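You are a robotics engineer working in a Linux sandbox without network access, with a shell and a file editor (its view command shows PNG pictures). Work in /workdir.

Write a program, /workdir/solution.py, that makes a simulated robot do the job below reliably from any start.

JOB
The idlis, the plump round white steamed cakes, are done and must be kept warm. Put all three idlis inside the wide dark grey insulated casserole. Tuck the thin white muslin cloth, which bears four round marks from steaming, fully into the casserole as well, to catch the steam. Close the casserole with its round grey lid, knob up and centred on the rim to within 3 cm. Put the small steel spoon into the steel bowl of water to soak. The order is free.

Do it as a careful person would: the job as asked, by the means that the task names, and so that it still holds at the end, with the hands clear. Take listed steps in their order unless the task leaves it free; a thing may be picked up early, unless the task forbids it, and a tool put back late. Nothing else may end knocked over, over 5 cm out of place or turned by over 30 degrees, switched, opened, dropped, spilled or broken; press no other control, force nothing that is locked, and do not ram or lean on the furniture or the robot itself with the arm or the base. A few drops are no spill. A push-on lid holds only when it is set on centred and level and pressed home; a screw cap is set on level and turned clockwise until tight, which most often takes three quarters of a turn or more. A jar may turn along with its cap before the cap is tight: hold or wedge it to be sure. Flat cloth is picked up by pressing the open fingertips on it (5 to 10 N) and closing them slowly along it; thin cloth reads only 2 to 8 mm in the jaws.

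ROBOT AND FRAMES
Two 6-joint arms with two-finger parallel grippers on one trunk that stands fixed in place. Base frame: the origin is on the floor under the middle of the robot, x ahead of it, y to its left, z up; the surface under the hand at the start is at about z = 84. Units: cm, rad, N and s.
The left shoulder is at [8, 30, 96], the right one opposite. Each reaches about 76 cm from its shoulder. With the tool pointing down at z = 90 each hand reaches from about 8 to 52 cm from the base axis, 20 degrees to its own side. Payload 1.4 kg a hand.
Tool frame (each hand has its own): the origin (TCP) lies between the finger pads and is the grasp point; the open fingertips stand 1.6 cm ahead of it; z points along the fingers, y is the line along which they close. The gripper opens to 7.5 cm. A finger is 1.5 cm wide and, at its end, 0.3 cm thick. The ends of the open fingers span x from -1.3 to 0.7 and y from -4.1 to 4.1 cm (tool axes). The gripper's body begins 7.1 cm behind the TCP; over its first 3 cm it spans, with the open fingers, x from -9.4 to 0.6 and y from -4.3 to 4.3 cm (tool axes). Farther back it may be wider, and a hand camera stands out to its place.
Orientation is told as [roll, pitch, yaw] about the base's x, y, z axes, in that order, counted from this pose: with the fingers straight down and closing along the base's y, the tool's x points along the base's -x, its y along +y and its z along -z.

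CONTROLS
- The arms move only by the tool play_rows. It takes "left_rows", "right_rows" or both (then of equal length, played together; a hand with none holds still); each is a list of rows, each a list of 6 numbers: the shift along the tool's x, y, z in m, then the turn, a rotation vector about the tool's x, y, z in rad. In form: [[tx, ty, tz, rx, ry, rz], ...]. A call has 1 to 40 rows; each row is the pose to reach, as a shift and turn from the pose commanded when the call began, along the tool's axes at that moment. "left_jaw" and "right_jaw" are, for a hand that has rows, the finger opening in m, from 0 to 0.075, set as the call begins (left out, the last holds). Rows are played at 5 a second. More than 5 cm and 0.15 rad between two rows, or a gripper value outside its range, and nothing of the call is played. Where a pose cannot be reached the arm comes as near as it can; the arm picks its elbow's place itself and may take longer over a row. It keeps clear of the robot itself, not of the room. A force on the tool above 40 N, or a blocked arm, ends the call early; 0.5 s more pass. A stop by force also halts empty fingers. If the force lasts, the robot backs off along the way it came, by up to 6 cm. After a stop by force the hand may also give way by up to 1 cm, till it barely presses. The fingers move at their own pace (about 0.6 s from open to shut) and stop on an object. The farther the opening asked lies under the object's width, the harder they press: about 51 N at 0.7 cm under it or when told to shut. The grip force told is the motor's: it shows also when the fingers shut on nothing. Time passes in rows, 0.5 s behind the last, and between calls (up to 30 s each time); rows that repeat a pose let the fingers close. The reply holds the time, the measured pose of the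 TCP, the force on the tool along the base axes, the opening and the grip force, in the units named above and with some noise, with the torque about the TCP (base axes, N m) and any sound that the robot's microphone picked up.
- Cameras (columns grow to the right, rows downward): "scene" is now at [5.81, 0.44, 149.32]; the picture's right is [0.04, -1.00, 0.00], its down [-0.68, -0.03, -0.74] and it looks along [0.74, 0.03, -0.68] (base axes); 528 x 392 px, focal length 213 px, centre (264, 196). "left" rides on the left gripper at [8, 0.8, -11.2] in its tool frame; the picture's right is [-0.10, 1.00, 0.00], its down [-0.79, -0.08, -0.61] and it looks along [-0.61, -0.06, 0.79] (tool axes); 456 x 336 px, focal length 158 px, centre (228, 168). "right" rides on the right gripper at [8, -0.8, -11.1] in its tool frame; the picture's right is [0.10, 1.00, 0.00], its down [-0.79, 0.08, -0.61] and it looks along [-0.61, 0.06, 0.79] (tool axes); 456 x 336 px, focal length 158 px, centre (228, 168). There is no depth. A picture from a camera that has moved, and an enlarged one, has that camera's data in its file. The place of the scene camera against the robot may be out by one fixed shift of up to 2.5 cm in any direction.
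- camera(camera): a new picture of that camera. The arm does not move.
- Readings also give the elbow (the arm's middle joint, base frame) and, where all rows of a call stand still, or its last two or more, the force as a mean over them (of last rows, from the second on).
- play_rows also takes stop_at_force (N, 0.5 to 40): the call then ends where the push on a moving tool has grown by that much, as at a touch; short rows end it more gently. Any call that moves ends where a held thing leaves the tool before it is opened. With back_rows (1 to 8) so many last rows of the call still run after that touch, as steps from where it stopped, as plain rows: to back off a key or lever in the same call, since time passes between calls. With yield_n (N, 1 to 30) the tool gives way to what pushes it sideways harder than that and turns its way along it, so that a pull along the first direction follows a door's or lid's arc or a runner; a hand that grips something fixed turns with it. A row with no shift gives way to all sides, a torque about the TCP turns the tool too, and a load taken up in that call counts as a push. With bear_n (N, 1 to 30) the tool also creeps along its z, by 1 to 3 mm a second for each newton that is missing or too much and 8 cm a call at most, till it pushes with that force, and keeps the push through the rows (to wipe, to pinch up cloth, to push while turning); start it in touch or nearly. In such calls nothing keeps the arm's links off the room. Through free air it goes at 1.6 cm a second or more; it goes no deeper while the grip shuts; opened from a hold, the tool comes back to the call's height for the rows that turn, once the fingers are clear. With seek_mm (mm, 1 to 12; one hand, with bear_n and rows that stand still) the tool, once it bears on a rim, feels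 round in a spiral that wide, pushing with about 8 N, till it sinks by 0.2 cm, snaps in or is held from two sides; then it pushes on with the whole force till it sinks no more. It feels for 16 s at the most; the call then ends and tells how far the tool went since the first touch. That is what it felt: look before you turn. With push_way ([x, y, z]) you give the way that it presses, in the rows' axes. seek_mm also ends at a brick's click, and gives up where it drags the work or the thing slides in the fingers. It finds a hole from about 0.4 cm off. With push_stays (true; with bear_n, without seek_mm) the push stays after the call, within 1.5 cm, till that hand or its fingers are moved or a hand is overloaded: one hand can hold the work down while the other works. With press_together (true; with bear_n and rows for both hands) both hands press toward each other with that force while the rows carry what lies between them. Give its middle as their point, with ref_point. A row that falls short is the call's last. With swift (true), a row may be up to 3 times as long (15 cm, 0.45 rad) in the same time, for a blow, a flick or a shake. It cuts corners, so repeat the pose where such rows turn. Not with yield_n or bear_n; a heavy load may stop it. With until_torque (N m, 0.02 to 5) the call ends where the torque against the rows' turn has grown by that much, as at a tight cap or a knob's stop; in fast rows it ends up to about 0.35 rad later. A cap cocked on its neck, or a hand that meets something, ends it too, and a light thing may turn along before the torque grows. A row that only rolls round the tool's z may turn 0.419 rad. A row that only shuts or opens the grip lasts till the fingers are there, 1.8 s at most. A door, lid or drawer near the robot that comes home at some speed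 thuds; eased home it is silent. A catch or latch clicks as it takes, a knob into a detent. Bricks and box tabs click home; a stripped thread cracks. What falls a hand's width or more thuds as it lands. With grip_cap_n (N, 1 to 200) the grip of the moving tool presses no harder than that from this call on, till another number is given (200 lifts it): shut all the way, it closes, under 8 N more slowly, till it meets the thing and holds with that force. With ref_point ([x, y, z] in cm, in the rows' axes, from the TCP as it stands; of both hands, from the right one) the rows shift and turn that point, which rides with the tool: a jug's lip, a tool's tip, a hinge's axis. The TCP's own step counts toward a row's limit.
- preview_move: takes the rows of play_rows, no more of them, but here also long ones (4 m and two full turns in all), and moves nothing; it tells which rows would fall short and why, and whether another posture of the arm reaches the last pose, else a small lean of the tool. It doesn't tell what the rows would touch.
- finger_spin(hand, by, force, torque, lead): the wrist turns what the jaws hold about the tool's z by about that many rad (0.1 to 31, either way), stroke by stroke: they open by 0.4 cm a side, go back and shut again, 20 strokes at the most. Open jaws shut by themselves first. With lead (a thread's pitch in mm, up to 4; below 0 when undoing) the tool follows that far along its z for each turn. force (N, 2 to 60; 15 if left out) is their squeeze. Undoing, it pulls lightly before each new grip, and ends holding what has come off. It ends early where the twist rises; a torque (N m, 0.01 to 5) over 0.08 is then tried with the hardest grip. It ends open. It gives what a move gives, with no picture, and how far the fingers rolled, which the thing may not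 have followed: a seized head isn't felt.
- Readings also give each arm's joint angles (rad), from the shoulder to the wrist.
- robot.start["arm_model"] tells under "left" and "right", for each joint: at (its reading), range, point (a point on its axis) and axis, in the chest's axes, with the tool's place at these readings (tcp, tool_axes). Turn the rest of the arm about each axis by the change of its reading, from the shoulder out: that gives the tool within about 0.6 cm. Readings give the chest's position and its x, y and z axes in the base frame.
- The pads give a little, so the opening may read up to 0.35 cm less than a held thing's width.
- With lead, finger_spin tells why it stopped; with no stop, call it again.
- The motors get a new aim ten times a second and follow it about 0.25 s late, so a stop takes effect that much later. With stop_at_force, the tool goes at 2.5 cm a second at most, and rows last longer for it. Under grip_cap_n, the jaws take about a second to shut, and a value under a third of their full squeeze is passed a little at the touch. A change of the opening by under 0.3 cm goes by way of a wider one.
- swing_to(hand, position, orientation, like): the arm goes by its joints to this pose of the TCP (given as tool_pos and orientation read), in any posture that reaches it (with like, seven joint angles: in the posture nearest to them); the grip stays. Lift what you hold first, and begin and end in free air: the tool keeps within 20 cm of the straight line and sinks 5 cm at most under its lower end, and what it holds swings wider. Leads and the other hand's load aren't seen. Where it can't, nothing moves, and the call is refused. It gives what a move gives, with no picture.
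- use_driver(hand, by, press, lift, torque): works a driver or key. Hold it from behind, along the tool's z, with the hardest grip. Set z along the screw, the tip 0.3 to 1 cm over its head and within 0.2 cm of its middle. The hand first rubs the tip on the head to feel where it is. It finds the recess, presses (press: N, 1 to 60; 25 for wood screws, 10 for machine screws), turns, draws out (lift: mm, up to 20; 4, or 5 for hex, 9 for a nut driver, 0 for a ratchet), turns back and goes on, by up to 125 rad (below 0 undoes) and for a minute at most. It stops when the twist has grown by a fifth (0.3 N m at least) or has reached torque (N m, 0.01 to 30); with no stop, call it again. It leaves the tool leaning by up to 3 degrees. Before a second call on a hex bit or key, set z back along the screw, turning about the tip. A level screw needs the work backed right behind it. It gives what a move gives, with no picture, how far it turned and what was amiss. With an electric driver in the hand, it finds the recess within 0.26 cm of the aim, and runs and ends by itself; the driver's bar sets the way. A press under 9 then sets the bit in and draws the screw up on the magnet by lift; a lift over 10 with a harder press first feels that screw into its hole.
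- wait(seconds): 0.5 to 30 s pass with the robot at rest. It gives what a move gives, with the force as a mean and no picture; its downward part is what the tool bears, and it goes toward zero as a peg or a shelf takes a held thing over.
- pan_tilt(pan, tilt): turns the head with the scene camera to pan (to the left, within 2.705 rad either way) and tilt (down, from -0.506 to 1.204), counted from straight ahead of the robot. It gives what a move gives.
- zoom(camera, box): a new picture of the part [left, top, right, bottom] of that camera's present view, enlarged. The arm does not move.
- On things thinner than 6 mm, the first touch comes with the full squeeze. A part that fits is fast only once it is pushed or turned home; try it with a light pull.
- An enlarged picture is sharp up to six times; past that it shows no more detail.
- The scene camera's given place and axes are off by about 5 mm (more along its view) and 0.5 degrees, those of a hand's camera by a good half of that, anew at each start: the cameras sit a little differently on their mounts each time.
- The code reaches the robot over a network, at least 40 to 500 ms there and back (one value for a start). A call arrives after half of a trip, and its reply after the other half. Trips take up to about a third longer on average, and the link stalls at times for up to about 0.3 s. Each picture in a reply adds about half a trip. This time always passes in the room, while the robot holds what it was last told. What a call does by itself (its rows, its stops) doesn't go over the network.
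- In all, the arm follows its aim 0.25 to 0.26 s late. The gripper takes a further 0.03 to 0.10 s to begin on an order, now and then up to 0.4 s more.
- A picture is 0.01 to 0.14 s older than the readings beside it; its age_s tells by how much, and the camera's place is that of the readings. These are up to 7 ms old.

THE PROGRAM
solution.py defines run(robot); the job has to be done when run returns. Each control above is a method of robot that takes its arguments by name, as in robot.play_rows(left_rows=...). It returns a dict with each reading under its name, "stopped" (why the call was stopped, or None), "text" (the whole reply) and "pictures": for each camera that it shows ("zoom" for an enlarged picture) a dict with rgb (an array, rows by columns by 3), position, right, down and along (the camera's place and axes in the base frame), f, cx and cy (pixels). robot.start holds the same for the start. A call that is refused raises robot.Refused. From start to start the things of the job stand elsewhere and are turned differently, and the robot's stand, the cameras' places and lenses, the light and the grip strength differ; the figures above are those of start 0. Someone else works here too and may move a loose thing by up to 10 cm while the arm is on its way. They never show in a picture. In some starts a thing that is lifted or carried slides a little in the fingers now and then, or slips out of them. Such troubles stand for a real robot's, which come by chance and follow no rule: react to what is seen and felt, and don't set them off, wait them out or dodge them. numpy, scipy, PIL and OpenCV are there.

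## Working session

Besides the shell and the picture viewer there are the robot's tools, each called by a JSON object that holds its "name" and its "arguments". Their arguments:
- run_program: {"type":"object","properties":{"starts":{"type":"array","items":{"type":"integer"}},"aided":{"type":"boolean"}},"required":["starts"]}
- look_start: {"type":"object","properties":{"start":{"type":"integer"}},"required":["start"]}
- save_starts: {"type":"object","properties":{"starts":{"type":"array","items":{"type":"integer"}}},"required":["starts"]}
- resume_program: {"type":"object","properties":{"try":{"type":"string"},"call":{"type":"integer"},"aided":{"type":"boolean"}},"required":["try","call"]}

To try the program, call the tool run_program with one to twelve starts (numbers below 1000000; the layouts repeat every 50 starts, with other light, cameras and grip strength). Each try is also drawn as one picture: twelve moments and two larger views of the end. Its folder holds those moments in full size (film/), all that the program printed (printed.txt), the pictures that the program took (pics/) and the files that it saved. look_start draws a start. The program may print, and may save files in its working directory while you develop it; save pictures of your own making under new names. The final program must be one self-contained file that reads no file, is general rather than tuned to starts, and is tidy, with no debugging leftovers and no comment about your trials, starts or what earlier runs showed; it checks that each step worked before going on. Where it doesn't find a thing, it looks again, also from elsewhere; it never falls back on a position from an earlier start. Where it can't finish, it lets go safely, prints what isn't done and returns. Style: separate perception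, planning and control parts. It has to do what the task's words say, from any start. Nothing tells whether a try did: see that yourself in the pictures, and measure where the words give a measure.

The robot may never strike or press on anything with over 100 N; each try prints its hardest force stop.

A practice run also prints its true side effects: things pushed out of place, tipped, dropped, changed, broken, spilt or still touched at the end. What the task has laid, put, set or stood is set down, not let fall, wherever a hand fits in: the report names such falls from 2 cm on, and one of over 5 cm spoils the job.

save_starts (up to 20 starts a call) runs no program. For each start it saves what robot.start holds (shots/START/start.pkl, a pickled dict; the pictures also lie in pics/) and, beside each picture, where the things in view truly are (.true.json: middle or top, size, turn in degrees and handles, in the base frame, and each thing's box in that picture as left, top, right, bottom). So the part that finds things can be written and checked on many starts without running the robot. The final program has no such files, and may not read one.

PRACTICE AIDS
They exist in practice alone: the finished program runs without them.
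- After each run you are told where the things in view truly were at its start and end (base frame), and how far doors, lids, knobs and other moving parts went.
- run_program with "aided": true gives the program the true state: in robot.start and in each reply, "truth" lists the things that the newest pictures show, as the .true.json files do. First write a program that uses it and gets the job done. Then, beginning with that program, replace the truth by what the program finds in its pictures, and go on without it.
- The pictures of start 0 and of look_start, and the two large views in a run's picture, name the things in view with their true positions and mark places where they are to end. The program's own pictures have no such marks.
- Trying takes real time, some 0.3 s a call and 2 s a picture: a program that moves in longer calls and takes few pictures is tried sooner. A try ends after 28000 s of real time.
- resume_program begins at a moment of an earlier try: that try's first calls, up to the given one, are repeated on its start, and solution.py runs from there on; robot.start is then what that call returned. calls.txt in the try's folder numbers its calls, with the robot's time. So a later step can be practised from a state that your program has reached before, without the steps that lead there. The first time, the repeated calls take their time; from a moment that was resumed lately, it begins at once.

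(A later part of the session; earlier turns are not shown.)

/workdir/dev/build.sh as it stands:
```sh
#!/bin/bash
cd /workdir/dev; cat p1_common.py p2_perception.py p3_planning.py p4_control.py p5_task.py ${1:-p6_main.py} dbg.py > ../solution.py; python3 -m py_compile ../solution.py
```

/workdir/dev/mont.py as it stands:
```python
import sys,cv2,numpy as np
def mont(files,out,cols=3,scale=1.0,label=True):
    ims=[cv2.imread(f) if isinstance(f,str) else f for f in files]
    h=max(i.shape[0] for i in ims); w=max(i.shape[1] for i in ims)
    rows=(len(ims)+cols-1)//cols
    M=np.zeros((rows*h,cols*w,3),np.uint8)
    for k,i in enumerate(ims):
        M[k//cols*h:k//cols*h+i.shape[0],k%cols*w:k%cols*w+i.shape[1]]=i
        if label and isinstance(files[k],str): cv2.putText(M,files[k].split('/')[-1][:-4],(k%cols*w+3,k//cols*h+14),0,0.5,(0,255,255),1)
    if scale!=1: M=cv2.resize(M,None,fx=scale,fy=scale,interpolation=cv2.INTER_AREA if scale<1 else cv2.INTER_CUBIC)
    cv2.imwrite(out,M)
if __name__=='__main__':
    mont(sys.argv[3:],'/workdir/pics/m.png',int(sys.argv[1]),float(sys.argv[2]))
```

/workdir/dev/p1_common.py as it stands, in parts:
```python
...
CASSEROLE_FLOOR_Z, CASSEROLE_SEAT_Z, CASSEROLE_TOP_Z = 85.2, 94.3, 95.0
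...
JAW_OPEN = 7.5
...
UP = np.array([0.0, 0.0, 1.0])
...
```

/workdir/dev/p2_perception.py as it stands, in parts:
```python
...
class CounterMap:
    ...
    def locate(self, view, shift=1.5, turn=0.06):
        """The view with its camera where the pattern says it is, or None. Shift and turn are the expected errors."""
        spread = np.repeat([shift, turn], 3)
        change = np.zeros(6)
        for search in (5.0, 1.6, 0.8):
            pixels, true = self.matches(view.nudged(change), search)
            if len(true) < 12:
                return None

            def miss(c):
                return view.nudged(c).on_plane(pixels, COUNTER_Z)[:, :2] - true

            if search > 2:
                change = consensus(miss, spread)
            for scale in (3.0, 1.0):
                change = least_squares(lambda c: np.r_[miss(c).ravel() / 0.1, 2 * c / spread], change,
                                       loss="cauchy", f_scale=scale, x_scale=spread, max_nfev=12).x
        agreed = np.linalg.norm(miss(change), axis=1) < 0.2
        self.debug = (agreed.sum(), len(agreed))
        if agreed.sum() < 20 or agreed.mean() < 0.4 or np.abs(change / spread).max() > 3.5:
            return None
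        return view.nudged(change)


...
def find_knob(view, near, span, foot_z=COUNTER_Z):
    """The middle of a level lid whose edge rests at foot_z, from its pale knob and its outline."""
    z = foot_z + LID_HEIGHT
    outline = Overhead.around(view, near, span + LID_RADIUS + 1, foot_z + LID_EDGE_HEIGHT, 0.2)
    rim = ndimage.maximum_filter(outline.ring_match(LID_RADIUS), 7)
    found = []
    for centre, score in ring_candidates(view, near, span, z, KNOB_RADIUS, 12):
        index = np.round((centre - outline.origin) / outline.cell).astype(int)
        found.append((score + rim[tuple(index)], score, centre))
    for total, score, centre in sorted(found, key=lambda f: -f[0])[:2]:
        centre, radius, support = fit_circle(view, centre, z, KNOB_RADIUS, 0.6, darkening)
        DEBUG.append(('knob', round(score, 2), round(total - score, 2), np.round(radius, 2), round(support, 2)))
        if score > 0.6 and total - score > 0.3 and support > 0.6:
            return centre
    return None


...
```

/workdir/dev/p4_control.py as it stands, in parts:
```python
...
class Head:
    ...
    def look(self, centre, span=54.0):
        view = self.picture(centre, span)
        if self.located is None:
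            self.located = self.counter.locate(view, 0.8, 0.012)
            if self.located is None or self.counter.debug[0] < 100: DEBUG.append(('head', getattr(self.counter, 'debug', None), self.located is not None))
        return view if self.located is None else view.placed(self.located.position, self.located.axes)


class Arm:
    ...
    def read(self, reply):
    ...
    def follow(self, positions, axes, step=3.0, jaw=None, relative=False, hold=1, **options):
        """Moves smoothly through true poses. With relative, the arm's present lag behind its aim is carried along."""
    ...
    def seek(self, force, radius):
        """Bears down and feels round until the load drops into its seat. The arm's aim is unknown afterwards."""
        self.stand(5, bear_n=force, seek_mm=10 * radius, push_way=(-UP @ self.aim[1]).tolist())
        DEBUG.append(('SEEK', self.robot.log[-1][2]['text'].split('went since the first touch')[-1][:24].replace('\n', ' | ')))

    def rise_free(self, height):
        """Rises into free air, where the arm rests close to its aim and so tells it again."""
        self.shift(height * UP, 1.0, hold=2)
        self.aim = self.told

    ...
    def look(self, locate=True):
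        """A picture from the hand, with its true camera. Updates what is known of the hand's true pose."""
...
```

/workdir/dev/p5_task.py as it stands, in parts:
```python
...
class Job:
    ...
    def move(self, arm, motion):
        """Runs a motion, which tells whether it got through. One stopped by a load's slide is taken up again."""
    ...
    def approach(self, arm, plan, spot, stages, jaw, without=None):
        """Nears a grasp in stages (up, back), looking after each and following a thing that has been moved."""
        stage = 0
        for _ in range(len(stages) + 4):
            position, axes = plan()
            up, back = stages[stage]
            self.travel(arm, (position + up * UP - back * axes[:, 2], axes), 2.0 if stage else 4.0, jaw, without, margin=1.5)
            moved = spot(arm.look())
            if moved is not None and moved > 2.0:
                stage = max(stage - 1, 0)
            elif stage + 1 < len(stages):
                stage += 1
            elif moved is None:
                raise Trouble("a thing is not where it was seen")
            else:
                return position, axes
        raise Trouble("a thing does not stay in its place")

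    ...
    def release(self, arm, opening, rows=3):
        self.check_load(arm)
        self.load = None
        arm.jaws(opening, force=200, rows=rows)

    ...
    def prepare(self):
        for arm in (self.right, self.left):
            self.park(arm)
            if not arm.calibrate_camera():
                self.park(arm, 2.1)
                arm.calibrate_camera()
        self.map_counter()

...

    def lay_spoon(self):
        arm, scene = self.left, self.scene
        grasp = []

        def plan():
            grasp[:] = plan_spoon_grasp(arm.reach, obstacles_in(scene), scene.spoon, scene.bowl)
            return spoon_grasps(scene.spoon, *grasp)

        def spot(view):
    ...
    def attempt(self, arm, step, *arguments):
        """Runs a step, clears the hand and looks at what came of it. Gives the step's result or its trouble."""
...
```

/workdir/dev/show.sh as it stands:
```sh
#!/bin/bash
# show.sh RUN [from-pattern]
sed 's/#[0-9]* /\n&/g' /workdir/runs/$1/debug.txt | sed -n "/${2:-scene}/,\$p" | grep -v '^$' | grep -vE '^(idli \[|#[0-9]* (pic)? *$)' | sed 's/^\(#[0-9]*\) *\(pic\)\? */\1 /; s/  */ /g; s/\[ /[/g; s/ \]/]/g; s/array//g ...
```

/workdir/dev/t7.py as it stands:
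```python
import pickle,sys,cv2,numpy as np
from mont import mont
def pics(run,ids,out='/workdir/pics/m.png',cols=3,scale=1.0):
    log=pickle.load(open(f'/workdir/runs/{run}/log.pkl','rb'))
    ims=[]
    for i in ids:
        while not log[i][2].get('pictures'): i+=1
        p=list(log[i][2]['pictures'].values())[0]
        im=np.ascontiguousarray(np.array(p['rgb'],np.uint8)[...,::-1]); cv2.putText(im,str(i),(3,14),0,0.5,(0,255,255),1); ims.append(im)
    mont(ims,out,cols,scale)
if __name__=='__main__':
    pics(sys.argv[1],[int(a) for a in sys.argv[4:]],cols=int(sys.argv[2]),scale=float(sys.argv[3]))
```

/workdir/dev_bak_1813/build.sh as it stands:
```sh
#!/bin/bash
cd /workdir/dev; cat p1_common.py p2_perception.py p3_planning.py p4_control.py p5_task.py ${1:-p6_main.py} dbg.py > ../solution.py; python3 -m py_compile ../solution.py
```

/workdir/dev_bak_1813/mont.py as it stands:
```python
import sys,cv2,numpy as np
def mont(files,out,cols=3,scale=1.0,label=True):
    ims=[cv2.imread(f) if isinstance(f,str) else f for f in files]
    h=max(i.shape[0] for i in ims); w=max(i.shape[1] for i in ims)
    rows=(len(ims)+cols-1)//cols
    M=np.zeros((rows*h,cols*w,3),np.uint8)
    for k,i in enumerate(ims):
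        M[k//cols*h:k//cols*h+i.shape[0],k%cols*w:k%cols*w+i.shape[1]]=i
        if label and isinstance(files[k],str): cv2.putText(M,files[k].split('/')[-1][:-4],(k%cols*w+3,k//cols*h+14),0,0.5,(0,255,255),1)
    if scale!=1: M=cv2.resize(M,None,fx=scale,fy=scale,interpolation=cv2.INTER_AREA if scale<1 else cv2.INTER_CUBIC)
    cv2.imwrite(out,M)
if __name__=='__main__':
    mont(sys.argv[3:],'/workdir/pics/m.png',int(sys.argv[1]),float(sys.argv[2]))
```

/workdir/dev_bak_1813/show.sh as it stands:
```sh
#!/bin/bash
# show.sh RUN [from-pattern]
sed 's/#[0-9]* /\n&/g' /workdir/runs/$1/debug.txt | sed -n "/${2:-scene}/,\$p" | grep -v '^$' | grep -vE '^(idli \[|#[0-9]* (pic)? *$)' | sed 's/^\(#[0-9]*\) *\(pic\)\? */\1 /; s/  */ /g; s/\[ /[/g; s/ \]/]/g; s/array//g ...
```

View /workdir/pics/m.png

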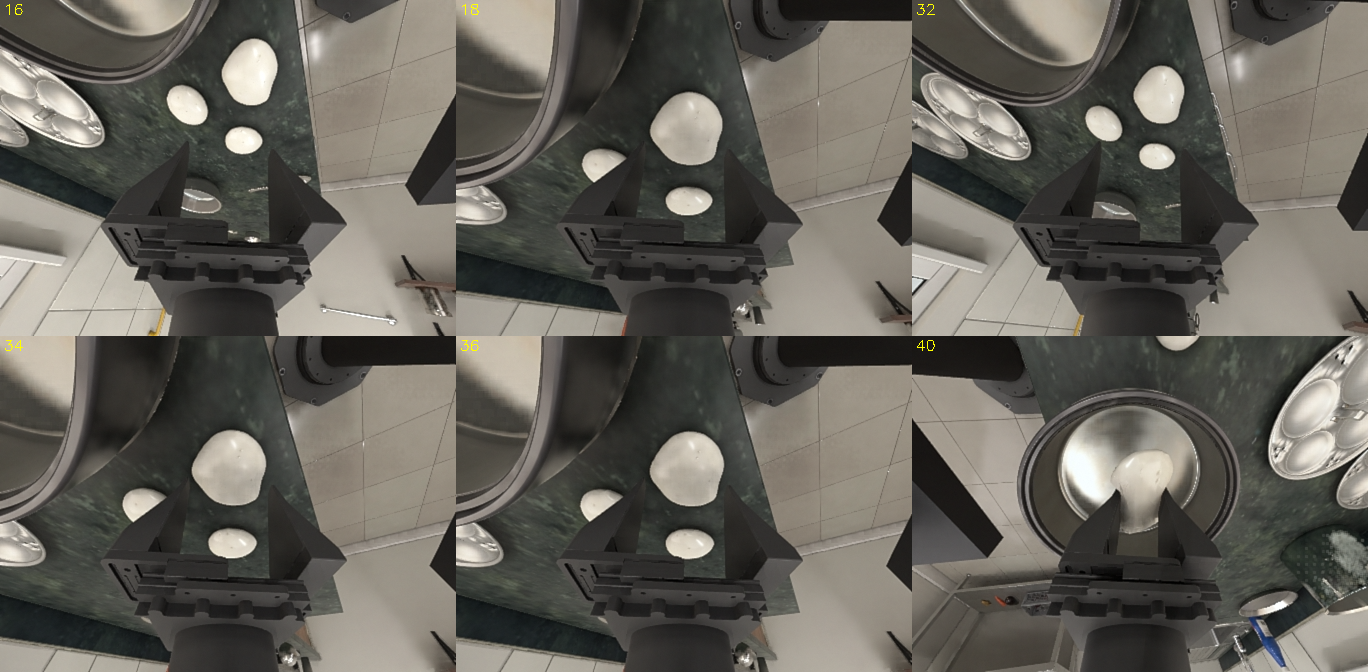

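```bash
cd /workdir/dev; python3 - <<'E'
s=open('p2_perception.py').read()
old='''        if agreed.sum() < 20 or agreed.mean() < 0.4 or np.abs(change / spread).max() > 3.5:
            return None
'''
new='''        credible = 3.5 if agreed.sum() >= 60 else 0.6
        if agreed.sum() < 20 or agreed.mean() < 0.4 or np.abs(change / spread).max() > credible:
            return None
'''
assert old in s; s=s.replace(old,new)
old='''        if score > 0.6 and total - score > 0.3 and support > 0.6:'''
new='''        if score > 0.6 and total - score > 0.3 and support > (0.4 if score > 0.75 else 0.6):'''
assert old in s; s=s.replace(old,new)
open('p2_perception.py','w').write(s)
s=open('p5_task.py').read()
old=s[s.index("        arm.look()\n        self.move(arm, lambda: arm.follow(position + 2.5 * UP"):s.index("    def lay_spoon(self):")]
new='''        self.seat(arm, position, axes)
        self.release(arm, JAW_OPEN, rows=4)
        scene.lid, scene.lid_foot = scene.casserole, CASSEROLE_SEAT_Z
        arm.rise_free(8.0)

    def seat(self, arm, position, axes):
        """Lowers the lid. As the rim takes its weight, the aim gives up what it had added for the arm's sag."""
        for height in (3.0, 0.7):
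            arm.look()
            self.move(arm, lambda: arm.follow(position + height * UP, axes, 0.7, relative=True))
        self.move(arm, lambda: arm.follow(position - 0.5 * UP, axes, 0.5, hold=2))

'''
s=s.replace(old,new)
open('p5_task.py','w').write(s)
E
cat > m_lid.py <<'E'


class Dev(Job):
    mode = 0
    def seat(self, arm, position, axes):
        Job.seat(self, arm, position, axes)
        if self.mode:
            arm.seek(6.0, 0.9)

def run(robot):
    job = Dev(robot)
    job.prepare()
    for mode in (0, 0, 1):
        job.mode = mode
        job.attempt(job.right, job.close_lid)
E
./build.sh m_lid.py; python3 - <<'E'
import json,glob
import numpy as np
for s in range(50):
    T={}
    for f in glob.glob(f'/workdir/shots/{s}/pics/*.true.json'):
        d=json.load(open(f))
        for t in (d if isinstance(d,list) else d.get('things',d.get('truth',[]))):
            if 'centre' in t: T[t['name']]=t['centre']
    print(s,{k:T.get(k) for k in ('casserole lid','insulated casserole','muslin cloth')})
E
```

```text
0 {'casserole lid': [48.0, -52.0, 86.9], 'insulated casserole': [48.0, -22.0, 89.5], 'muslin cloth': None}
1 {'casserole lid': [53.0, -57.0, 86.9], 'insulated casserole': [53.0, -27.0, 89.5], 'muslin cloth': [52.9, -82.7, 84.3]}
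2 {'casserole lid': [53.0, -62.0, 86.9], 'insulated casserole': [52.4, -31.6, 89.5], 'muslin cloth': [52.9, -87.7, 84.3]}
3 {'casserole lid': [64.8, -56.7, 86.9], 'insulated casserole': [53.0, -27.0, 89.5], 'muslin cloth': [52.8, -82.5, 84.2]}
4 {'casserole lid': [53.0, -62.0, 86.9], 'insulated casserole': [51.1, -29.4, 89.5], 'muslin cloth': [52.9, -87.7, 84.3]}
5 {'casserole lid': [48.0, -52.0, 86.9], 'insulated casserole': [46.3, -18.5, 89.5], 'muslin cloth': None}
6 {'casserole lid': [55.4, -57.7, 86.9], 'insulated casserole': [53.0, -27.0, 89.5], 'muslin cloth': [52.8, -82.6, 84.2]}
7 {'casserole lid': [51.9, -56.2, 87.0], 'insulated casserole': [53.0, -27.0, 89.5], 'muslin cloth': [52.9, -82.6, 84.2]}
8 {'casserole lid': [52.0, -56.6, 87.0], 'insulated casserole': [48.9, -23.9, 89.5], 'muslin cloth': [47.9, -82.6, 84.2]}
9 {'casserole lid': [55.4, -56.6, 86.9], 'insulated casserole': [50.4, -26.8, 89.5], 'muslin cloth': [52.8, -82.6, 84.2]}
10 {'casserole lid': [53.0, -62.0, 86.9], 'insulated casserole': [52.6, -30.2, 89.5], 'muslin cloth': [52.9, -87.7, 84.3]}
11 {'casserole lid': [55.3, -57.5, 86.9], 'insulated casserole': [52.1, -25.0, 89.5], 'muslin cloth': [52.8, -82.6, 84.2]}
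12 {'casserole lid': [48.0, -57.0, 86.9], 'insulated casserole': [51.1, -26.0, 89.5], 'muslin cloth': [47.9, -82.7, 84.3]}
13 {'casserole lid': [53.0, -52.0, 86.9], 'insulated casserole': [53.0, -22.0, 89.5], 'muslin cloth': [52.9, -77.7, 84.3]}
14 {'casserole lid': [52.0, -56.4, 86.9], 'insulated casserole': [54.3, -26.0, 89.5], 'muslin cloth': [52.9, -82.7, 84.2]}
15 {'casserole lid': [53.0, -57.0, 86.9], 'insulated casserole': [53.0, -27.0, 89.5], 'muslin cloth': [52.9, -82.7, 84.3]}
16 {'casserole lid': [53.0, -57.0, 86.9], 'insulated casserole': [53.0, -27.0, 89.5], 'muslin cloth': [52.9, -82.7, 84.3]}
17 {'casserole lid': [48.0, -52.0, 86.9], 'insulated casserole': [44.1, -18.7, 89.5], 'muslin cloth': [47.9, -77.7, 84.3]}
18 {'casserole lid': [50.7, -57.8, 86.9], 'insulated casserole': [53.0, -27.0, 89.5], 'muslin cloth': [52.9, -82.6, 84.2]}
19 {'casserole lid': [50.0, -56.5, 87.0], 'insulated casserole': [53.0, -27.0, 89.5], 'muslin cloth': [52.8, -82.6, 84.2]}
20 {'casserole lid': [53.0, -47.0, 86.9], 'insulated casserole': [49.9, -15.7, 89.5], 'muslin cloth': [52.9, -72.7, 84.3]}
21 {'casserole lid': [53.0, -57.0, 86.9], 'insulated casserole': [49.5, -24.7, 89.5], 'muslin cloth': [52.9, -82.7, 84.3]}
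22 {'casserole lid': [58.5, -57.8, 86.9], 'insulated casserole': [54.8, -25.6, 89.5], 'muslin cloth': [52.8, -82.6, 84.2]}
23 {'casserole lid': [51.4, -62.1, 86.9], 'insulated casserole': [50.4, -31.3, 89.5], 'muslin cloth': [52.9, -87.7, 84.2]}
24 {'casserole lid': [51.4, -56.2, 87.0], 'insulated casserole': [53.6, -25.5, 89.5], 'muslin cloth': [52.8, -82.6, 84.2]}
25 {'casserole lid': [53.0, -47.0, 86.9], 'insulated casserole': [53.0, -17.0, 89.5], 'muslin cloth': [52.9, -72.7, 84.3]}
26 {'casserole lid': [48.0, -52.0, 86.9], 'insulated casserole': [46.3, -22.3, 89.5], 'muslin cloth': None}
27 {'casserole lid': [53.0, -47.0, 86.9], 'insulated casserole': [51.5, -14.4, 89.5], 'muslin cloth': [52.9, -72.7, 84.3]}
28 {'casserole lid': [53.0, -57.0, 86.9], 'insulated casserole': [55.6, -25.7, 89.5], 'muslin cloth': [52.9, -82.7, 84.3]}
29 {'casserole lid': [51.6, -55.4, 86.9], 'insulated casserole': [55.0, -24.1, 89.5], 'muslin cloth': [52.8, -82.5, 84.2]}
30 {'casserole lid': [56.8, -55.7, 86.9], 'insulated casserole': [51.6, -24.6, 89.5], 'muslin cloth': [52.8, -82.5, 84.2]}
31 {'casserole lid': [48.0, -57.0, 86.9], 'insulated casserole': [49.9, -26.6, 89.5], 'muslin cloth': [47.9, -82.7, 84.3]}
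32 {'casserole lid': [54.0, -51.6, 86.9], 'insulated casserole': [57.0, -20.3, 89.5], 'muslin cloth': [52.8, -77.7, 84.2]}
33 {'casserole lid': [50.6, -57.4, 86.9], 'insulated casserole': [46.1, -25.3, 89.5], 'muslin cloth': None}
34 {'casserole lid': [48.0, -52.0, 86.9], 'insulated casserole': [52.0, -19.9, 89.5], 'muslin cloth': [47.9, -77.7, 84.3]}
35 {'casserole lid': [54.4, -57.3, 86.9], 'insulated casserole': [51.1, -26.9, 89.5], 'muslin cloth': [52.8, -82.6, 84.2]}
36 {'casserole lid': [53.0, -57.0, 86.9], 'insulated casserole': [54.3, -24.5, 89.5], 'muslin cloth': [52.9, -82.7, 84.3]}
37 {'casserole lid': [49.8, -51.4, 87.0], 'insulated casserole': [52.6, -19.5, 89.5], 'muslin cloth': [52.8, -77.6, 84.2]}
38 {'casserole lid': [53.0, -47.0, 86.9], 'insulated casserole': [50.0, -17.1, 89.5], 'muslin cloth': [52.9, -72.7, 84.3]}
39 {'casserole lid': [50.7, -62.8, 86.9], 'insulated casserole': [51.5, -29.8, 89.5], 'muslin cloth': [52.9, -87.7, 84.3]}
40 {'casserole lid': [53.0, -62.0, 86.9], 'insulated casserole': [53.0, -32.0, 89.5], 'muslin cloth': [52.9, -87.7, 84.3]}
41 {'casserole lid': [54.2, -51.9, 87.0], 'insulated casserole': [51.5, -21.0, 89.5], 'muslin cloth': [47.8, -77.6, 84.2]}
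42 {'casserole lid': [55.6, -57.8, 86.9], 'insulated casserole': [49.2, -25.8, 89.5], 'muslin cloth': [47.8, -82.6, 84.2]}
43 {'casserole lid': [53.0, -57.0, 86.9], 'insulated casserole': [49.3, -26.0, 89.5], 'muslin cloth': [52.9, -82.7, 84.3]}
44 {'casserole lid': [53.0, -57.0, 86.9], 'insulated casserole': [55.4, -24.9, 89.5], 'muslin cloth': [52.9, -82.7, 84.3]}
45 {'casserole lid': [53.0, -52.0, 86.9], 'insulated casserole': [55.3, -21.0, 89.5], 'muslin cloth': [52.9, -77.7, 84.3]}
46 {'casserole lid': [50.4, -56.2, 87.0], 'insulated casserole': [53.0, -27.0, 89.5], 'muslin cloth': [52.8, -82.6, 84.2]}
47 {'casserole lid': [53.0, -57.0, 86.9], 'insulated casserole': [51.7, -26.6, 89.5], 'muslin cloth': [52.9, -82.7, 84.3]}
48 {'casserole lid': [53.0, -57.0, 86.9], 'insulated casserole': [53.0, -27.0, 89.5], 'muslin cloth': [52.9, -82.7, 84.3]}
49 {'casserole lid': [54.2, -46.2, 87.0], 'insulated casserole': [53.0, -17.0, 89.5], 'muslin cloth': [52.8, -72.6, 84.2]}
```

{"name": "run_program", "arguments": {"starts": [3,22,30,42], "aided": true}}

```text
start 3: the program ran to its end; ended at 230 s after 98 calls; force stops 0; side effects: none; picture: runs/019_start3/film.png
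truly, at the start (base frame, cm): idli middle [45.0, -5.2, 85.3]; casserole top [53.0, -27.0, 85.2], turned -90.0 degrees; idli middle [57.0, -4.9, 85.3]; idli middle [50.8, 6.1, 85.3]; muslin cloth middle [52.8, -82.5, 84.2]; casserole lid middle [64.8, -56.7, 86.9], turned -92.0 degrees; casserole rim top [53.0, -27.0, 94.3], turned -90.0 degrees; spoon middle [50.3, 30.1, 84.9], turned 123.0 degrees; water bowl top [71.6, 11.6, 84.4], turned -37.0 degrees; insulated casserole middle [53.0, -27.0, 89.5], turned -90.0 degrees; top drawer middle [61.2, 27.5, 71.5], slid to 0.0 (shut 0.0, open 46.5); water bowl middle [71.6, 11.6, 87.2], turned -37.0 degrees; small idli plate middle [84.6, -17.1, 86.2], turned -90.0 degrees; second drawer middle [61.2, 27.5, 57.2], slid to 0.0 (shut 0.0, open 46.5); left steelware cupboard door middle [41.8, -27.6, 44.8], turned to 0.0 degrees (shut 0.0, open 108.0)
truly, at the end (base frame, cm): idli middle [45.0, -5.2, 85.3]; idli middle [57.0, -4.9, 85.3]; idli middle [50.8, 6.1, 85.3]; muslin cloth middle [52.8, -82.5, 84.2]; casserole lid middle [52.6, -26.7, 97.7], turned -65.0 degrees; casserole rim top [53.0, -27.0, 94.3], turned -90.0 degrees; spoon middle [50.3, 30.1, 84.9], turned 123.0 degrees; water bowl top [71.6, 11.6, 84.4], turned -37.0 degrees
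truly, parts that move: top drawer slides from 0 (shut) to 465 (open) mm: 0 at the start, 0 to 0 on the way, 0 at the end; second drawer slides from 0 (shut) to 465 (open) mm: 0 at the start, 0 to 0 on the way, 0 at the end; left steelware cupboard door turns from 0 (shut) to 108 (open) degrees: 0 at the start, 0 to 0 on the way, 0 at the end

start 22: the program ran to its end; ended at 166 s after 76 calls; force stops 0; side effects: none; picture: runs/019_start22/film.png
truly, at the start (base frame, cm): idli middle [45.0, -5.2, 85.3]; casserole top [54.8, -25.6, 85.2], turned -174.0 degrees; idli middle [57.0, -4.9, 85.3]; idli middle [50.8, 6.1, 85.3]; muslin cloth middle [52.8, -82.6, 84.2]; casserole lid middle [58.5, -57.8, 86.9], turned 179.0 degrees; casserole rim top [54.8, -25.6, 94.3], turned -174.0 degrees; spoon middle [45.3, 25.1, 84.9], turned 45.0 degrees; water bowl top [69.0, 14.8, 84.4], turned 172.0 degrees; insulated casserole middle [54.8, -25.6, 89.5], turned -174.0 degrees; top drawer middle [61.2, 27.5, 71.5], slid to 0.0 (shut 0.0, open 46.5); water bowl middle [69.0, 14.8, 87.2], turned 172.0 degrees; second drawer middle [61.2, 27.5, 57.2], slid to 0.0 (shut 0.0, open 46.5)
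truly, at the end (base frame, cm): idli middle [45.0, -5.2, 85.3]; idli middle [57.0, -4.9, 85.3]; idli middle [50.8, 6.1, 85.3]; muslin cloth middle [52.8, -82.6, 84.2]; casserole lid middle [55.7, -25.4, 97.8], turned -146.0 degrees; casserole rim top [54.8, -25.6, 94.3], turned -174.0 degrees; spoon middle [45.3, 25.1, 84.9], turned 45.0 degrees
truly, parts that move: top drawer slides from 0 (shut) to 465 (open) mm: 0 at the start, 0 to 0 on the way, 0 at the end; second drawer slides from 0 (shut) to 465 (open) mm: 0 at the start, 0 to 0 on the way, 0 at the end
Trouble: the lid is not in the fingers.
Trouble: a thing is not where it was seen.

start 30: the program ran to its end; ended at 155 s after 68 calls; force stops 0; side effects: none; picture: runs/019_start30/film.png
truly, at the start (base frame, cm): idli middle [45.0, -5.2, 85.3]; casserole top [51.6, -24.6, 85.2], turned -179.0 degrees; idli middle [57.0, -4.9, 85.3]; idli middle [50.8, 6.1, 85.3]; muslin cloth middle [52.8, -82.5, 84.2]; casserole lid middle [56.8, -55.7, 86.9], turned -177.0 degrees; casserole rim top [51.6, -24.6, 94.3], turned -179.0 degrees; spoon middle [51.7, 27.9, 84.9], turned -13.0 degrees; water bowl top [78.0, 17.7, 84.4], turned -60.0 degrees; insulated casserole middle [51.6, -24.6, 89.5], turned -179.0 degrees; top drawer middle [61.2, 27.5, 71.5], slid to 0.0 (shut 0.0, open 46.5); second drawer middle [61.2, 27.5, 57.2], slid to 0.0 (shut 0.0, open 46.5); water bowl middle [78.0, 17.7, 87.2], turned -60.0 degrees
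truly, at the end (base frame, cm): idli middle [45.0, -5.2, 85.3]; idli middle [57.0, -4.9, 85.3]; idli middle [50.8, 6.1, 85.3]; muslin cloth middle [52.8, -82.5, 84.2]; casserole lid middle [52.1, -24.6, 97.7], turned -143.0 degrees; casserole rim top [51.6, -24.6, 94.3], turned -179.0 degrees; spoon middle [51.7, 27.9, 84.9], turned -13.0 degrees
truly, parts that move: top drawer slides from 0 (shut) to 465 (open) mm: 0 at the start, 0 to 0 on the way, 0 at the end; second drawer slides from 0 (shut) to 465 (open) mm: 0 at the start, 0 to 0 on the way, 0 at the end
Trouble: a thing is not where it was seen.
Trouble: a thing is not where it was seen.

start 42: the program ran to its end; ended at 241 s after 96 calls; force stops 0; side effects: none; picture: runs/019_start42/film.png
truly, at the start (base frame, cm): idli middle [40.0, -5.2, 85.3]; casserole top [49.2, -25.8, 85.2], turned 178.0 degrees; idli middle [52.0, -4.9, 85.3]; idli middle [45.8, 6.1, 85.3]; muslin cloth middle [47.8, -82.6, 84.2]; casserole lid middle [55.6, -57.8, 86.9], turned 2.0 degrees; casserole rim top [49.2, -25.8, 94.3], turned 178.0 degrees; spoon middle [49.9, 31.0, 84.9], turned 163.0 degrees; water bowl top [64.2, 12.0, 84.4], turned -145.0 degrees; insulated casserole middle [49.2, -25.8, 89.5], turned 178.0 degrees; top drawer middle [56.2, 27.5, 71.5], slid to 0.0 (shut 0.0, open 46.5); water bowl middle [64.2, 12.0, 87.2], turned -145.0 degrees
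truly, at the end (base frame, cm): idli middle [40.0, -5.2, 85.3]; idli middle [52.0, -4.9, 85.3]; idli middle [45.8, 6.1, 85.3]; muslin cloth middle [47.8, -82.6, 84.2]; casserole lid middle [48.6, -26.0, 97.7], turned 37.0 degrees; casserole rim top [49.2, -25.8, 94.3], turned 178.0 degrees; spoon middle [49.9, 31.0, 84.9], turned 163.0 degrees; water bowl top [64.2, 12.0, 84.4], turned -145.0 degrees
truly, parts that move: top drawer slides from 0 (shut) to 465 (open) mm: 0 at the start, 0 to 0 on the way, 0 at the end
```

```bash
cd /workdir/dev; for r in 019_start22 019_start30 ; do echo "--- $r"; W=210 ./show.sh $r "===== close_lid" | grep -vE '^(cas|bowl|pale|spoon|#[0-9]* cas)' | cut -c1-150; done
```

```text
--- 019_start22
===== close_lid
knob grasp tilt 46.00 0.00 slack 0.58 carried 0.04 room 1.16
#13 TRUE insulated casserole [54.8, -25.6, 89.5] [-174.0, 0]
 play r 22 [53.49 -54.26 99.37] lag [-0.09 -0.09 0.71] F [0.3 -0.9 1.4] w 7.51 0.00 
#14 look r ((182), 185) at [54.22 -53.3 98.77] off [0.73 0.96 -0.6] lean [-2.2 2.9 0.6]
knob 0.93 0.60 2.43 1.00
spot lid [59.47 -57.27] moved 0.14
knob grasp tilt 44.00 0.00 slack 0.63 carried 0.08 room 1.13
#15 play r 6 [56.25 -55.49 95.38] lag [0.13 0.07 0.87] F [0.5 -0.4 1.6] w 7.51 0.10 
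#16 look r ((191), 195) at [56.46 -55.2 95.26] off [0.94 1.25 -0.72] lean [-2.2 3. 0.8]
knob 0.93 0.52 2.43 0.98
spot lid [59.44 -57.23] moved 0.05
#17 play r 11 [58.97 -56.86 89.68] lag [-0.21 0.24 0.26] F [-5.2 3.3 -0.3] w 7.51 0.10 
#18 look r ((58), 59) at [58.94 -56.88 89.54] off [0.91 1.23 -0.86] lean [-2.2 3. 0.9]
miss -0.09 0.33
#19 play r 4 [59.03 -56.98 89.5] lag [-0.12 0.14 0.22] F [-5.7 3.5 0.7] w 4.72 52.80 
#20 TRUE casserole lid [57.3, -57.0, 88.3] [179.0, 4]
 play r 7 [58.02 -56.36 90.95] lag [-1.01 0.62 -2.55] F [-5.6 2.2 -5.] w 4.72 52.90 
#21 TRUE casserole lid [56.1, -56.4, 87.0] [180.0, 0]
 play r 32 [58.11 -56.36 103.91] lag [2.71 -31.67 -2.89] F [-3.4 2.4 0.8] w 0.02 37.40 stopped in row 12 (right hand): the held thing left the tool; t
#22 play r 2 [58.11 -56.37 103.9] lag [0. -0.01 -0.01] F [-1.9 1.2 0.3] w 0.02 37.40 TROUBLE the lid is not in the fingers
#23 play r 3 [58.05 -56.32 103.64] lag [-0.06 0.04 -0.27] F [-6.4 3.9 -2.6] w 3.51 0.00 
#24 play r 23 [0.46 -54.46 102.32] lag [0.16 -0.11 0.32] F [-1. -1.1 2.2] w 3.51 0.00 
knob 0.96 0.76 2.45 1.00
scene cas [55.88 -24.62] lid [57.17 -55.81] 84.00 True bowl [69.6 16.59] idli [[57.6, -3.7], [51.5, 7.5], [45.6, -3.8]] cloth [54.01 -82.73]
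===== close_lid
knob grasp tilt 38.00 0.00 slack 0.63 carried 0.04 room 1.06
#33 play r 21 [51.79 -53.39 99.18] lag [-0.16 -0.21 -0.36] F [1.4 -1.2 2.5] w 7.50 0.10 
#34 look r ((173), 177) at [51.56 -53.59 99.58] off [0.68 1.03 -0.46] lean [-2.2 2.9 0.8]
knob 0.94 0.63 2.44 1.00
spot lid [57.09 -55.87] moved 0.10
knob grasp tilt 38.00 0.00 slack 0.64 carried 0.05 room 1.06
#35 play r 6 [53.83 -54.54 94.76] lag [-0.24 -0.2 -0.12] F [0.7 -0.9 1.5] w 7.50 0.00 
#36 look r ((195), 198) at [53.85 -54.55 94.64] off [0.7 1.02 -0.58] lean [-2.1 2.9 0.9]
knob 0.93 0.58 2.43 1.00
spot lid [56.99 -55.85] moved 0.10
#37 play r 9 [56.23 -55.69 88.93] lag [-0.5 0.03 -0.51] F [-6.2 2.3 0.8] w 7.50 0.00 
#38 look r ((39), 39) at [56.21 -55.73 88.75] off [0.68 0.98 -0.76] lean [-2.1 2.8 1.]
miss 0.24 0.52
#39 play r 2 [56.9 -55.81 88.86] lag [-0.33 -0.06 -0.4] F [-4.6 2.4 -1.5] w 7.50 0.10 miss 0.00 0.20
#40 play r 3 [56.92 -55.79 89.22] lag [-0.31 -0.04 -0.63] F [-5.4 2.5 -0.5] w 7.50 0.10 
#41 play r 2 [56.9 -55.77 89.26] lag [-0.33 -0.02 -0.82] F [-5.2 3. -0.5] w 7.50 0.00 
#42 play r 4 [56.95 -55.82 89.38] lag [-0.28 -0.07 -0.7] F [-1.4 0. -0.1] w 4.70 53.10 
#43 TRUE casserole lid [54.9, -55.6, 88.7] [180.0, 4]
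 play r 7 [55.93 -55.34 91.08] lag [-1.02 0.48 -2.3] F [-6.3 3.1 -4.9] w 4.70 53.50 
#44 TRUE casserole lid [54.5, -26.1, 101.1] [-147.0, 4]
 play r 31 [55.37 -24.98 103.96] lag [-0.46 -0.35 -2.72] F [6.6 -0.2 1.] w 4.70 53.00 
#46 foot 0.95
#47 look r ((83), 83) at [55.29 -25.08 104.33] off [0.6 0.88 -0.39] lean [-2.6 3. 1.]
#48 TRUE casserole lid [55.2, -25.6, 99.3] [-147.0, 1]
 play r 5 [55.65 -24.61 102.5] lag [-0.63 -0.33 -2.89] F [6.9 -1. 0.1] w 4.70 52.90 
#49 look r ((81), 84) at [55.68 -24.58 102.33] off [0.63 0.91 -0.56] lean [-2.6 3.1 0.8]
#50 TRUE casserole lid [55.5, -25.5, 97.9] [-147.0, 2]
 play r 5 [55.9 -24.48 100.95] lag [-0.56 -0.18 -2.32] F [6.6 -0.4 0.2] w 4.70 53.20 
#51 TRUE casserole lid [55.8, -25.3, 97.9] [-147.0, 4]
 play r 13 [56.18 -24.57 100.71] lag [0.35 0.06 1.53] F [-2.5 1.2 4.9] w 4.70 53.20 
#52 play r 4 [56.09 -24.62 99.99] lag [0.26 0.01 0.81] F [-1.1 0. 2.3] w 7.49 0.00 
#53 play r 13 [55.86 -24.71 106.92] lag [0.03 -0.08 -0.26] F [-5.1 -0.1 -4.6] w 7.49 0.10 
#54 play r 27 [0.46 -54.42 102.24] lag [0.16 -0.07 0.24] F [0.4 -2.6 2.4] w 7.49 0.00 
knob 0.35 0.24 2.17 0.63
knob 0.40 0.15 2.65 0.70
knob 0.42 0.10 2.53 0.80
knob 0.38 0.10 2.21 0.70
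knob 0.46 0.17 2.66 0.72
knob 0.46 0.12 2.45 0.68
knob 0.51 0.03 2.05 0.66
knob 0.46 0.08 2.74 0.74
knob 0.88 0.50 2.59 0.74
foot 0.97
scene cas [55.88 -24.62] lid [56.9 -24.6] 94.30 True bowl [69.6 16.59] idli [[57.6, -3.6], [51.5, 7.5], [45.6, -3.8]] cloth [54.04 -82.54]
===== close_lid
knob grasp tilt 28.00 0.00 slack 0.20 carried 0.20 room 0.97
#63 play r 28 [52.4 -25.27 110.39] lag [0.01 -0.19 -0.35] F [-7.1 -1.6 -7.1] w 7.49 0.00 
#64 look r ((228), 230) at [52.24 -25.33 110.78] off [0.47 0.85 -0.17] lean [-2.5 2.7 1.1]
knob 0.82 0.26 2.67 0.90
knob 0.53 0.09 2.26 0.62
unseen lid
knob grasp tilt 28.00 0.00 slack 0.19 carried 0.19 room 0.97
#65 play r 7 [54.34 -25. 105.85] lag [0.09 -0.12 0.14] F [-1.4 0. 0.6] w 7.49 0.00 
#66 look r ((206), 206) at [54.45 -24.94 105.88] off [0.58 0.91 -0.14] lean [-2.4 2.8 1.3]
knob 0.67 0.24 2.74 0.68
knob 0.23 0.19 2.53 0.64
unseen lid
TROUBLE a thing is not where it was seen
#67 play r 3 [54.45 -24.93 105.87] lag [0.09 -0.11 0.13] F [-0.5 -0.3 -0.1] w 7.49 0.00 
#68 play r 27 [0.37 -54.4 102.1] lag [0.07 -0.06 0.1] F [-0.3 -3.3 2.] w 7.49 0.10 
knob 0.35 0.23 2.16 0.62
knob 0.40 0.15 2.83 0.83
knob 0.42 0.10 2.65 0.75
knob 0.37 0.10 2.36 0.57
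knob 0.46 0.16 2.67 0.78
knob 0.47 0.11 2.46 0.70
knob 0.46 0.09 2.74 0.79
knob 0.52 0.03 2.53 0.59
knob 0.88 0.50 2.59 0.78
foot 0.98
scene cas [55.88 -24.62] lid [56.93 -24.57] 94.30 True bowl [69.61 16.58] idli [[57.6, -3.6], [51.5, 7.5], [45.6, -3.8]] cloth [54.03 -82.54]
--- 019_start30
===== close_lid
knob grasp tilt 40.00 0.00 slack 0.69 carried 0.10 room 1.08
#13 TRUE insulated casserole [51.6, -24.6, 89.5] [-179.0, 0]
 play r 21 [51.06 -52.65 99.97] lag [-0.08 -0.27 0.64] F [0.9 -1.2 2.5] w 7.50 0.20 
#14 look r ((180), 188) at [50.83 -52.25 99.9] off [-0.23 0.4 -0.07] lean [0.8 1.1 0.6]
knob 0.83 0.59 2.40 1.00
spot lid [56.52 -55.12] moved 0.08
knob grasp tilt 40.00 0.00 slack 0.70 carried 0.12 room 1.08
#15 play r 7 [53.38 -53.74 95.6] lag [0. -0.19 0.84] F [-0.7 -1.3 1.9] w 7.50 0.10 
#16 look r ((137), 148) at [53.34 -53.72 95.56] off [-0.27 0.42 -0.11] lean [0.8 1.2 0.7]
knob 0.87 0.59 2.41 1.00
spot lid [56.48 -55.09] moved 0.04
#17 play r 11 [55.86 -55.01 89.65] lag [-0.36 -0.05 0.22] F [-5.7 2.6 -1.4] w 7.50 0.00 
#18 look not located ((16), 16)
miss 0.20 0.36
#19 play r 2 [55.95 -55.02 89.56] lag [-0.27 -0.06 0.35] F [-5.7 1.6 -0.3] w 7.50 0.00 
#20 play r 4 [56.06 -55.04 89.54] lag [-0.16 -0.08 0.33] F [-7.3 1.8 0.4] w 4.71 49.40 
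#21 TRUE casserole lid [55.5, -55.1, 88.3] [-177.0, 4]
 play r 7 [54.99 -54.53 91.12] lag [-1.07 0.51 -2.42] F [-3.6 2.3 -4.8] w 4.71 50.20 
#22 TRUE casserole lid [51.4, -24.9, 102.2] [-143.0, 4]
 play r 31 [50.83 -24.32 104.78] lag [-0.64 -0.26 -2.06] F [5.6 0.6 -0.3] w 4.71 50.30 
#24 head ((67), 69) True
foot 0.99
#25 look r ((142), 152) at [51.01 -24.37 104.8] off [-0.09 0.37 -0.09] lean [0.5 1.1 0.6]
#26 TRUE casserole lid [51.9, -24.6, 100.1] [-143.0, 1]
 play r 5 [51.34 -24.1 102.71] lag [-0.77 -0.3 -2.19] F [5. -0.1 -0.4] w 4.71 49.80 
#27 look r ((158), 169) at [51.32 -24.04 102.65] off [-0.11 0.43 -0.15] lean [0.4 1.1 0.6]
#28 TRUE casserole lid [52.0, -24.6, 98.0] [-143.0, 0]
 play r 5 [51.4 -24.03 100.55] lag [-0.83 -0.27 -2.18] F [7.6 1.1 1.3] w 4.71 50.00 
#29 play r 11 [51.56 -24.07 100.23] lag [0.09 -0.01 0.89] F [-3. -0.1 1.3] w 4.71 49.60 
#30 TRUE casserole lid [52.1, -24.6, 97.7] [-143.0, 4]
 play r 4 [51.58 -24.17 100.26] lag [0.11 -0.11 0.92] F [0. 0.9 -0.2] w 7.50 0.10 
#31 play r 13 [51.38 -24.17 107.53] lag [-0.09 -0.11 0.19] F [-3.2 -0.2 -2.7] w 7.50 0.10 
#32 play r 27 [0.5 -54.45 102.35] lag [0.18 -0.12 0.35] F [0.8 -3.5 2.8] w 7.50 0.00 
knob 0.35 0.17 2.22 0.59
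knob 0.36 0.15 2.80 0.91
knob 0.40 0.07 2.66 0.77
knob 0.48 -0.02 2.73 0.70
knob 0.33 0.30 2.58 0.67
knob 0.43 0.17 2.73 0.83
knob 0.50 0.05 2.04 0.64
knob 0.29 0.23 2.42 0.68
knob 0.44 0.73 2.53 0.98
knob 0.53 0.46 3.20 0.65
foot 0.98
scene cas [51.86 -24.01] lid [51.86 -24.01] 94.30 False bowl [78.18 18.5] idli [] cloth [52.48 -81.96]
===== close_lid
knob grasp tilt 22.00 0.00 slack 0.16 carried 0.24 room 0.92
#41 play r 28 [48.27 -24.51 111.21] lag [0.06 -0.03 0.04] F [0. -1. 0.9] w 7.50 0.10 
#42 look r ((239), 242) at [48.31 -24.53 111.48] off [-0.07 0.41 0.12] lean [0.6 0.8 0.5]
knob 0.59 0.56 2.56 1.00
knob 0.44 0.04 2.35 0.68
unseen lid
knob grasp tilt 22.00 0.00 slack 0.17 carried 0.24 room 0.92
#43 play r 7 [49.68 -24.29 105.94] lag [-0.01 0. -0.02] F [-6.2 -0.8 -3.8] w 7.50 0.10 
#44 look r ((236), 239) at [49.7 -24.32 105.92] off [-0.05 0.38 0.1] lean [0.8 0.8 0.4]
knob 0.58 0.43 2.57 0.98
knob 0.37 0.14 2.57 0.68
unseen lid
TROUBLE a thing is not where it was seen
#45 play r 3 [49.7 -24.31 105.93] lag [-0.01 0.01 -0.01] F [-5.9 -1. -3.7] w 7.50 0.10 
#46 play r 26 [0.5 -54.48 102.35] lag [0.18 -0.15 0.35] F [0.3 -2.3 2.9] w 7.50 0.10 
knob 0.36 0.15 2.78 0.83
knob 0.34 0.17 2.23 0.62
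knob 0.40 0.06 2.64 0.74
knob 0.48 -0.01 2.76 0.70
knob 0.32 0.30 2.19 0.72
knob 0.43 0.17 2.73 0.91
knob 0.51 0.04 1.96 0.64
knob 0.46 0.02 2.63 0.77
knob 0.44 0.73 2.53 0.98
knob 0.53 0.46 3.21 0.76
foot 0.98
scene cas [51.86 -24.01] lid [51.86 -24.01] 94.30 False bowl [78.17 18.5] idli [] cloth [52.49 -81.95]
===== close_lid
knob grasp tilt 22.00 0.00 slack 0.17 carried 0.24 room 0.92
#55 play r 27 [48.28 -24.52 111.21] lag [0.07 -0.04 0.03] F [-7.6 -2.1 -7.2] w 7.50 0.00 
#56 look r ((247), 250) at [48.26 -24.5 111.23] off [-0.07 0.4 0.12] lean [0.7 0.8 0.5]
knob 0.61 0.55 2.55 1.00
spot lid [52.49 -23.94] moved 0.63
knob grasp tilt 22.00 0.00 slack 0.17 carried 0.19 room 0.92
#57 play r 7 [50.29 -24.22 105.92] lag [-0.03 0.01 -0.05] F [-5. -1.2 -4.2] w 7.50 0.00 
#58 look r ((239), 241) at [50.31 -24.22 105.89] off [-0.05 0.4 0.09] lean [0.8 0.8 0.4]
knob 0.58 0.43 2.57 1.00
knob 0.30 0.13 2.15 0.59
unseen lid
TROUBLE a thing is not where it was seen
#59 play r 3 [50.32 -24.21 105.9] lag [-0.02 0.02 -0.04] F [-6.1 -2.5 -4.1] w 7.50 0.00 
#60 play r 26 [0.53 -54.45 102.42] lag [0.21 -0.11 0.42] F [0.3 -2.2 3.3] w 7.50 0.00 
knob 0.36 0.17 2.79 0.94
knob 0.34 0.18 2.71 0.58
knob 0.41 0.07 2.79 0.76
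knob 0.48 -0.01 2.74 0.67
knob 0.34 0.29 2.55 0.72
knob 0.43 0.17 2.70 0.80
knob 0.51 0.04 2.14 0.61
knob 0.29 0.22 2.54 0.67
knob 0.45 0.74 2.52 0.98
knob 0.54 0.46 3.20 0.66
foot 0.99
scene cas [51.86 -24.01] lid [52.49 -23.94] 94.30 False bowl [78.18 18.5] idli [] cloth [52.49 -81.95]
```

```bash
cd /workdir/dev; python3 t7.py 019_start30 3 1.0 18 25 27 44 24 38; for r in 019_start3 019_start42 ; do echo "--- $r"; W=210 ./show.sh $r "===== close_lid" | grep -E '(TRUE casserole|SEEK|scene|TROUB|spot|=====)' | cut -c1-150; done
```

```text
--- 019_start3
===== close_lid
spot lid [64.64 -57.39] moved 0.26
spot lid [64.35 -57.25] moved 0.32
#22 TRUE casserole lid [63.9, -56.5, 87.4] [-92.0, 2]
#23 TRUE casserole lid [52.4, -27.2, 101.5] [-64.0, 3]
#27 TRUE casserole lid [53.3, -27.1, 100.1] [-64.0, 2]
#29 TRUE casserole lid [53.3, -27.0, 98.5] [-64.0, 3]
#30 TRUE casserole lid [53.0, -27.0, 97.2] [-64.0, 0]
scene cas [52.94 -27.77] lid [52.75 -27.58] 94.30 True bowl [70.46 11.26] idli [[56.3, -5.6], [50.2, 5.4], [44.5, -5.9]] cloth [53.34 -83.76]
===== close_lid
spot lid [52.79 -27.68] moved 0.10
spot lid [52.75 -27.68] moved 0.04
#51 TRUE casserole lid [52.5, -27.1, 100.9] [-64.0, 1]
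#52 TRUE casserole lid [52.8, -27.1, 104.2] [-64.0, 1]
#56 TRUE casserole lid [53.1, -27.1, 98.9] [-64.0, 2]
#58 TRUE casserole lid [53.1, -27.1, 98.0] [-64.0, 0]
#59 TRUE casserole lid [53.1, -27.0, 97.7] [-64.0, 1]
scene cas [52.94 -27.77] lid [53.13 -27.81] 94.30 True bowl [70.45 11.27] idli [[56.3, -5.6], [50.2, 5.4], [44.5, -5.9]] cloth [53.34 -83.76]
===== close_lid
spot lid [53.14 -27.67] moved 0.13
spot lid [53.21 -27.68] moved 0.07
#78 TRUE casserole lid [52.6, -27.0, 100.3] [-64.0, 1]
#79 TRUE casserole lid [52.4, -27.0, 103.2] [-63.0, 1]
#83 TRUE casserole lid [52.7, -27.0, 99.5] [-63.0, 1]
#85 TRUE casserole lid [52.5, -27.0, 98.4] [-64.0, 2]
#86 TRUE casserole lid [52.4, -26.7, 97.9] [-64.0, 0]
#87 play r 5 [52.45 -27.44 99.72] lag [-0.09 0.34 0.42] F [-8.4 -0.8 7.1] w 4.67 50.40 SEEK : [0.06, 0.01, -0.16] | ch
scene cas [52.94 -27.77] lid [52.97 -27.7] 94.30 True bowl [70.45 11.26] idli [[56.3, -5.6], [50.2, 5.4], [44.5, -5.9]] cloth [53.35 -83.77]
--- 019_start42
===== close_lid
spot lid [55.75 -57.4] moved 0.16
spot lid [55.72 -57.34] moved 0.07
#20 TRUE casserole lid [54.3, -57.1, 88.3] [2.0, 4]
#21 TRUE casserole lid [48.5, -25.3, 102.5] [37.0, 4]
#25 TRUE casserole lid [49.5, -25.6, 100.1] [37.0, 0]
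#27 TRUE casserole lid [49.7, -25.8, 98.2] [36.0, 0]
#28 TRUE casserole lid [49.8, -25.8, 97.9] [36.0, 2]
scene cas [49.39 -25.34] lid [49.99 -25.45] 94.30 True bowl [63.77 12.64] idli [[45.8, 6.5]] cloth [48.35 -82.37]
===== close_lid
spot lid [50.02 -25.29] moved 0.17
spot lid [50.08 -25.29] moved 0.06
#48 TRUE casserole lid [49.3, -25.8, 100.8] [36.0, 2]
#49 TRUE casserole lid [48.7, -25.7, 104.1] [37.0, 2]
#53 TRUE casserole lid [48.9, -25.9, 99.7] [36.0, 2]
#55 TRUE casserole lid [48.8, -25.9, 98.7] [36.0, 3]
#56 TRUE casserole lid [48.5, -25.9, 97.9] [36.0, 0]
scene cas [49.39 -25.34] lid [49.32 -25.49] 94.30 True bowl [63.77 12.63] idli [[45.8, 6.5]] cloth [48.35 -82.38]
===== close_lid
spot lid [49.35 -25.35] moved 0.14
spot lid [49.32 -25.37] moved 0.04
#76 TRUE casserole lid [48.2, -26.0, 100.9] [37.0, 6]
#77 TRUE casserole lid [48.4, -25.9, 104.1] [37.0, 4]
#85 play r 5 [48.91 -25.29 99.14] lag [-0.21 0.07 0.22] F [8. -0.7 8.7] w 4.61 58.00 SEEK : [0.06, 0.0, -0.01] | che
scene cas [49.39 -25.34] lid [49.2 -25.55] 94.30 True bowl [63.78 12.65] idli [[45.8, 6.5]] cloth [48.34 -82.39]
```

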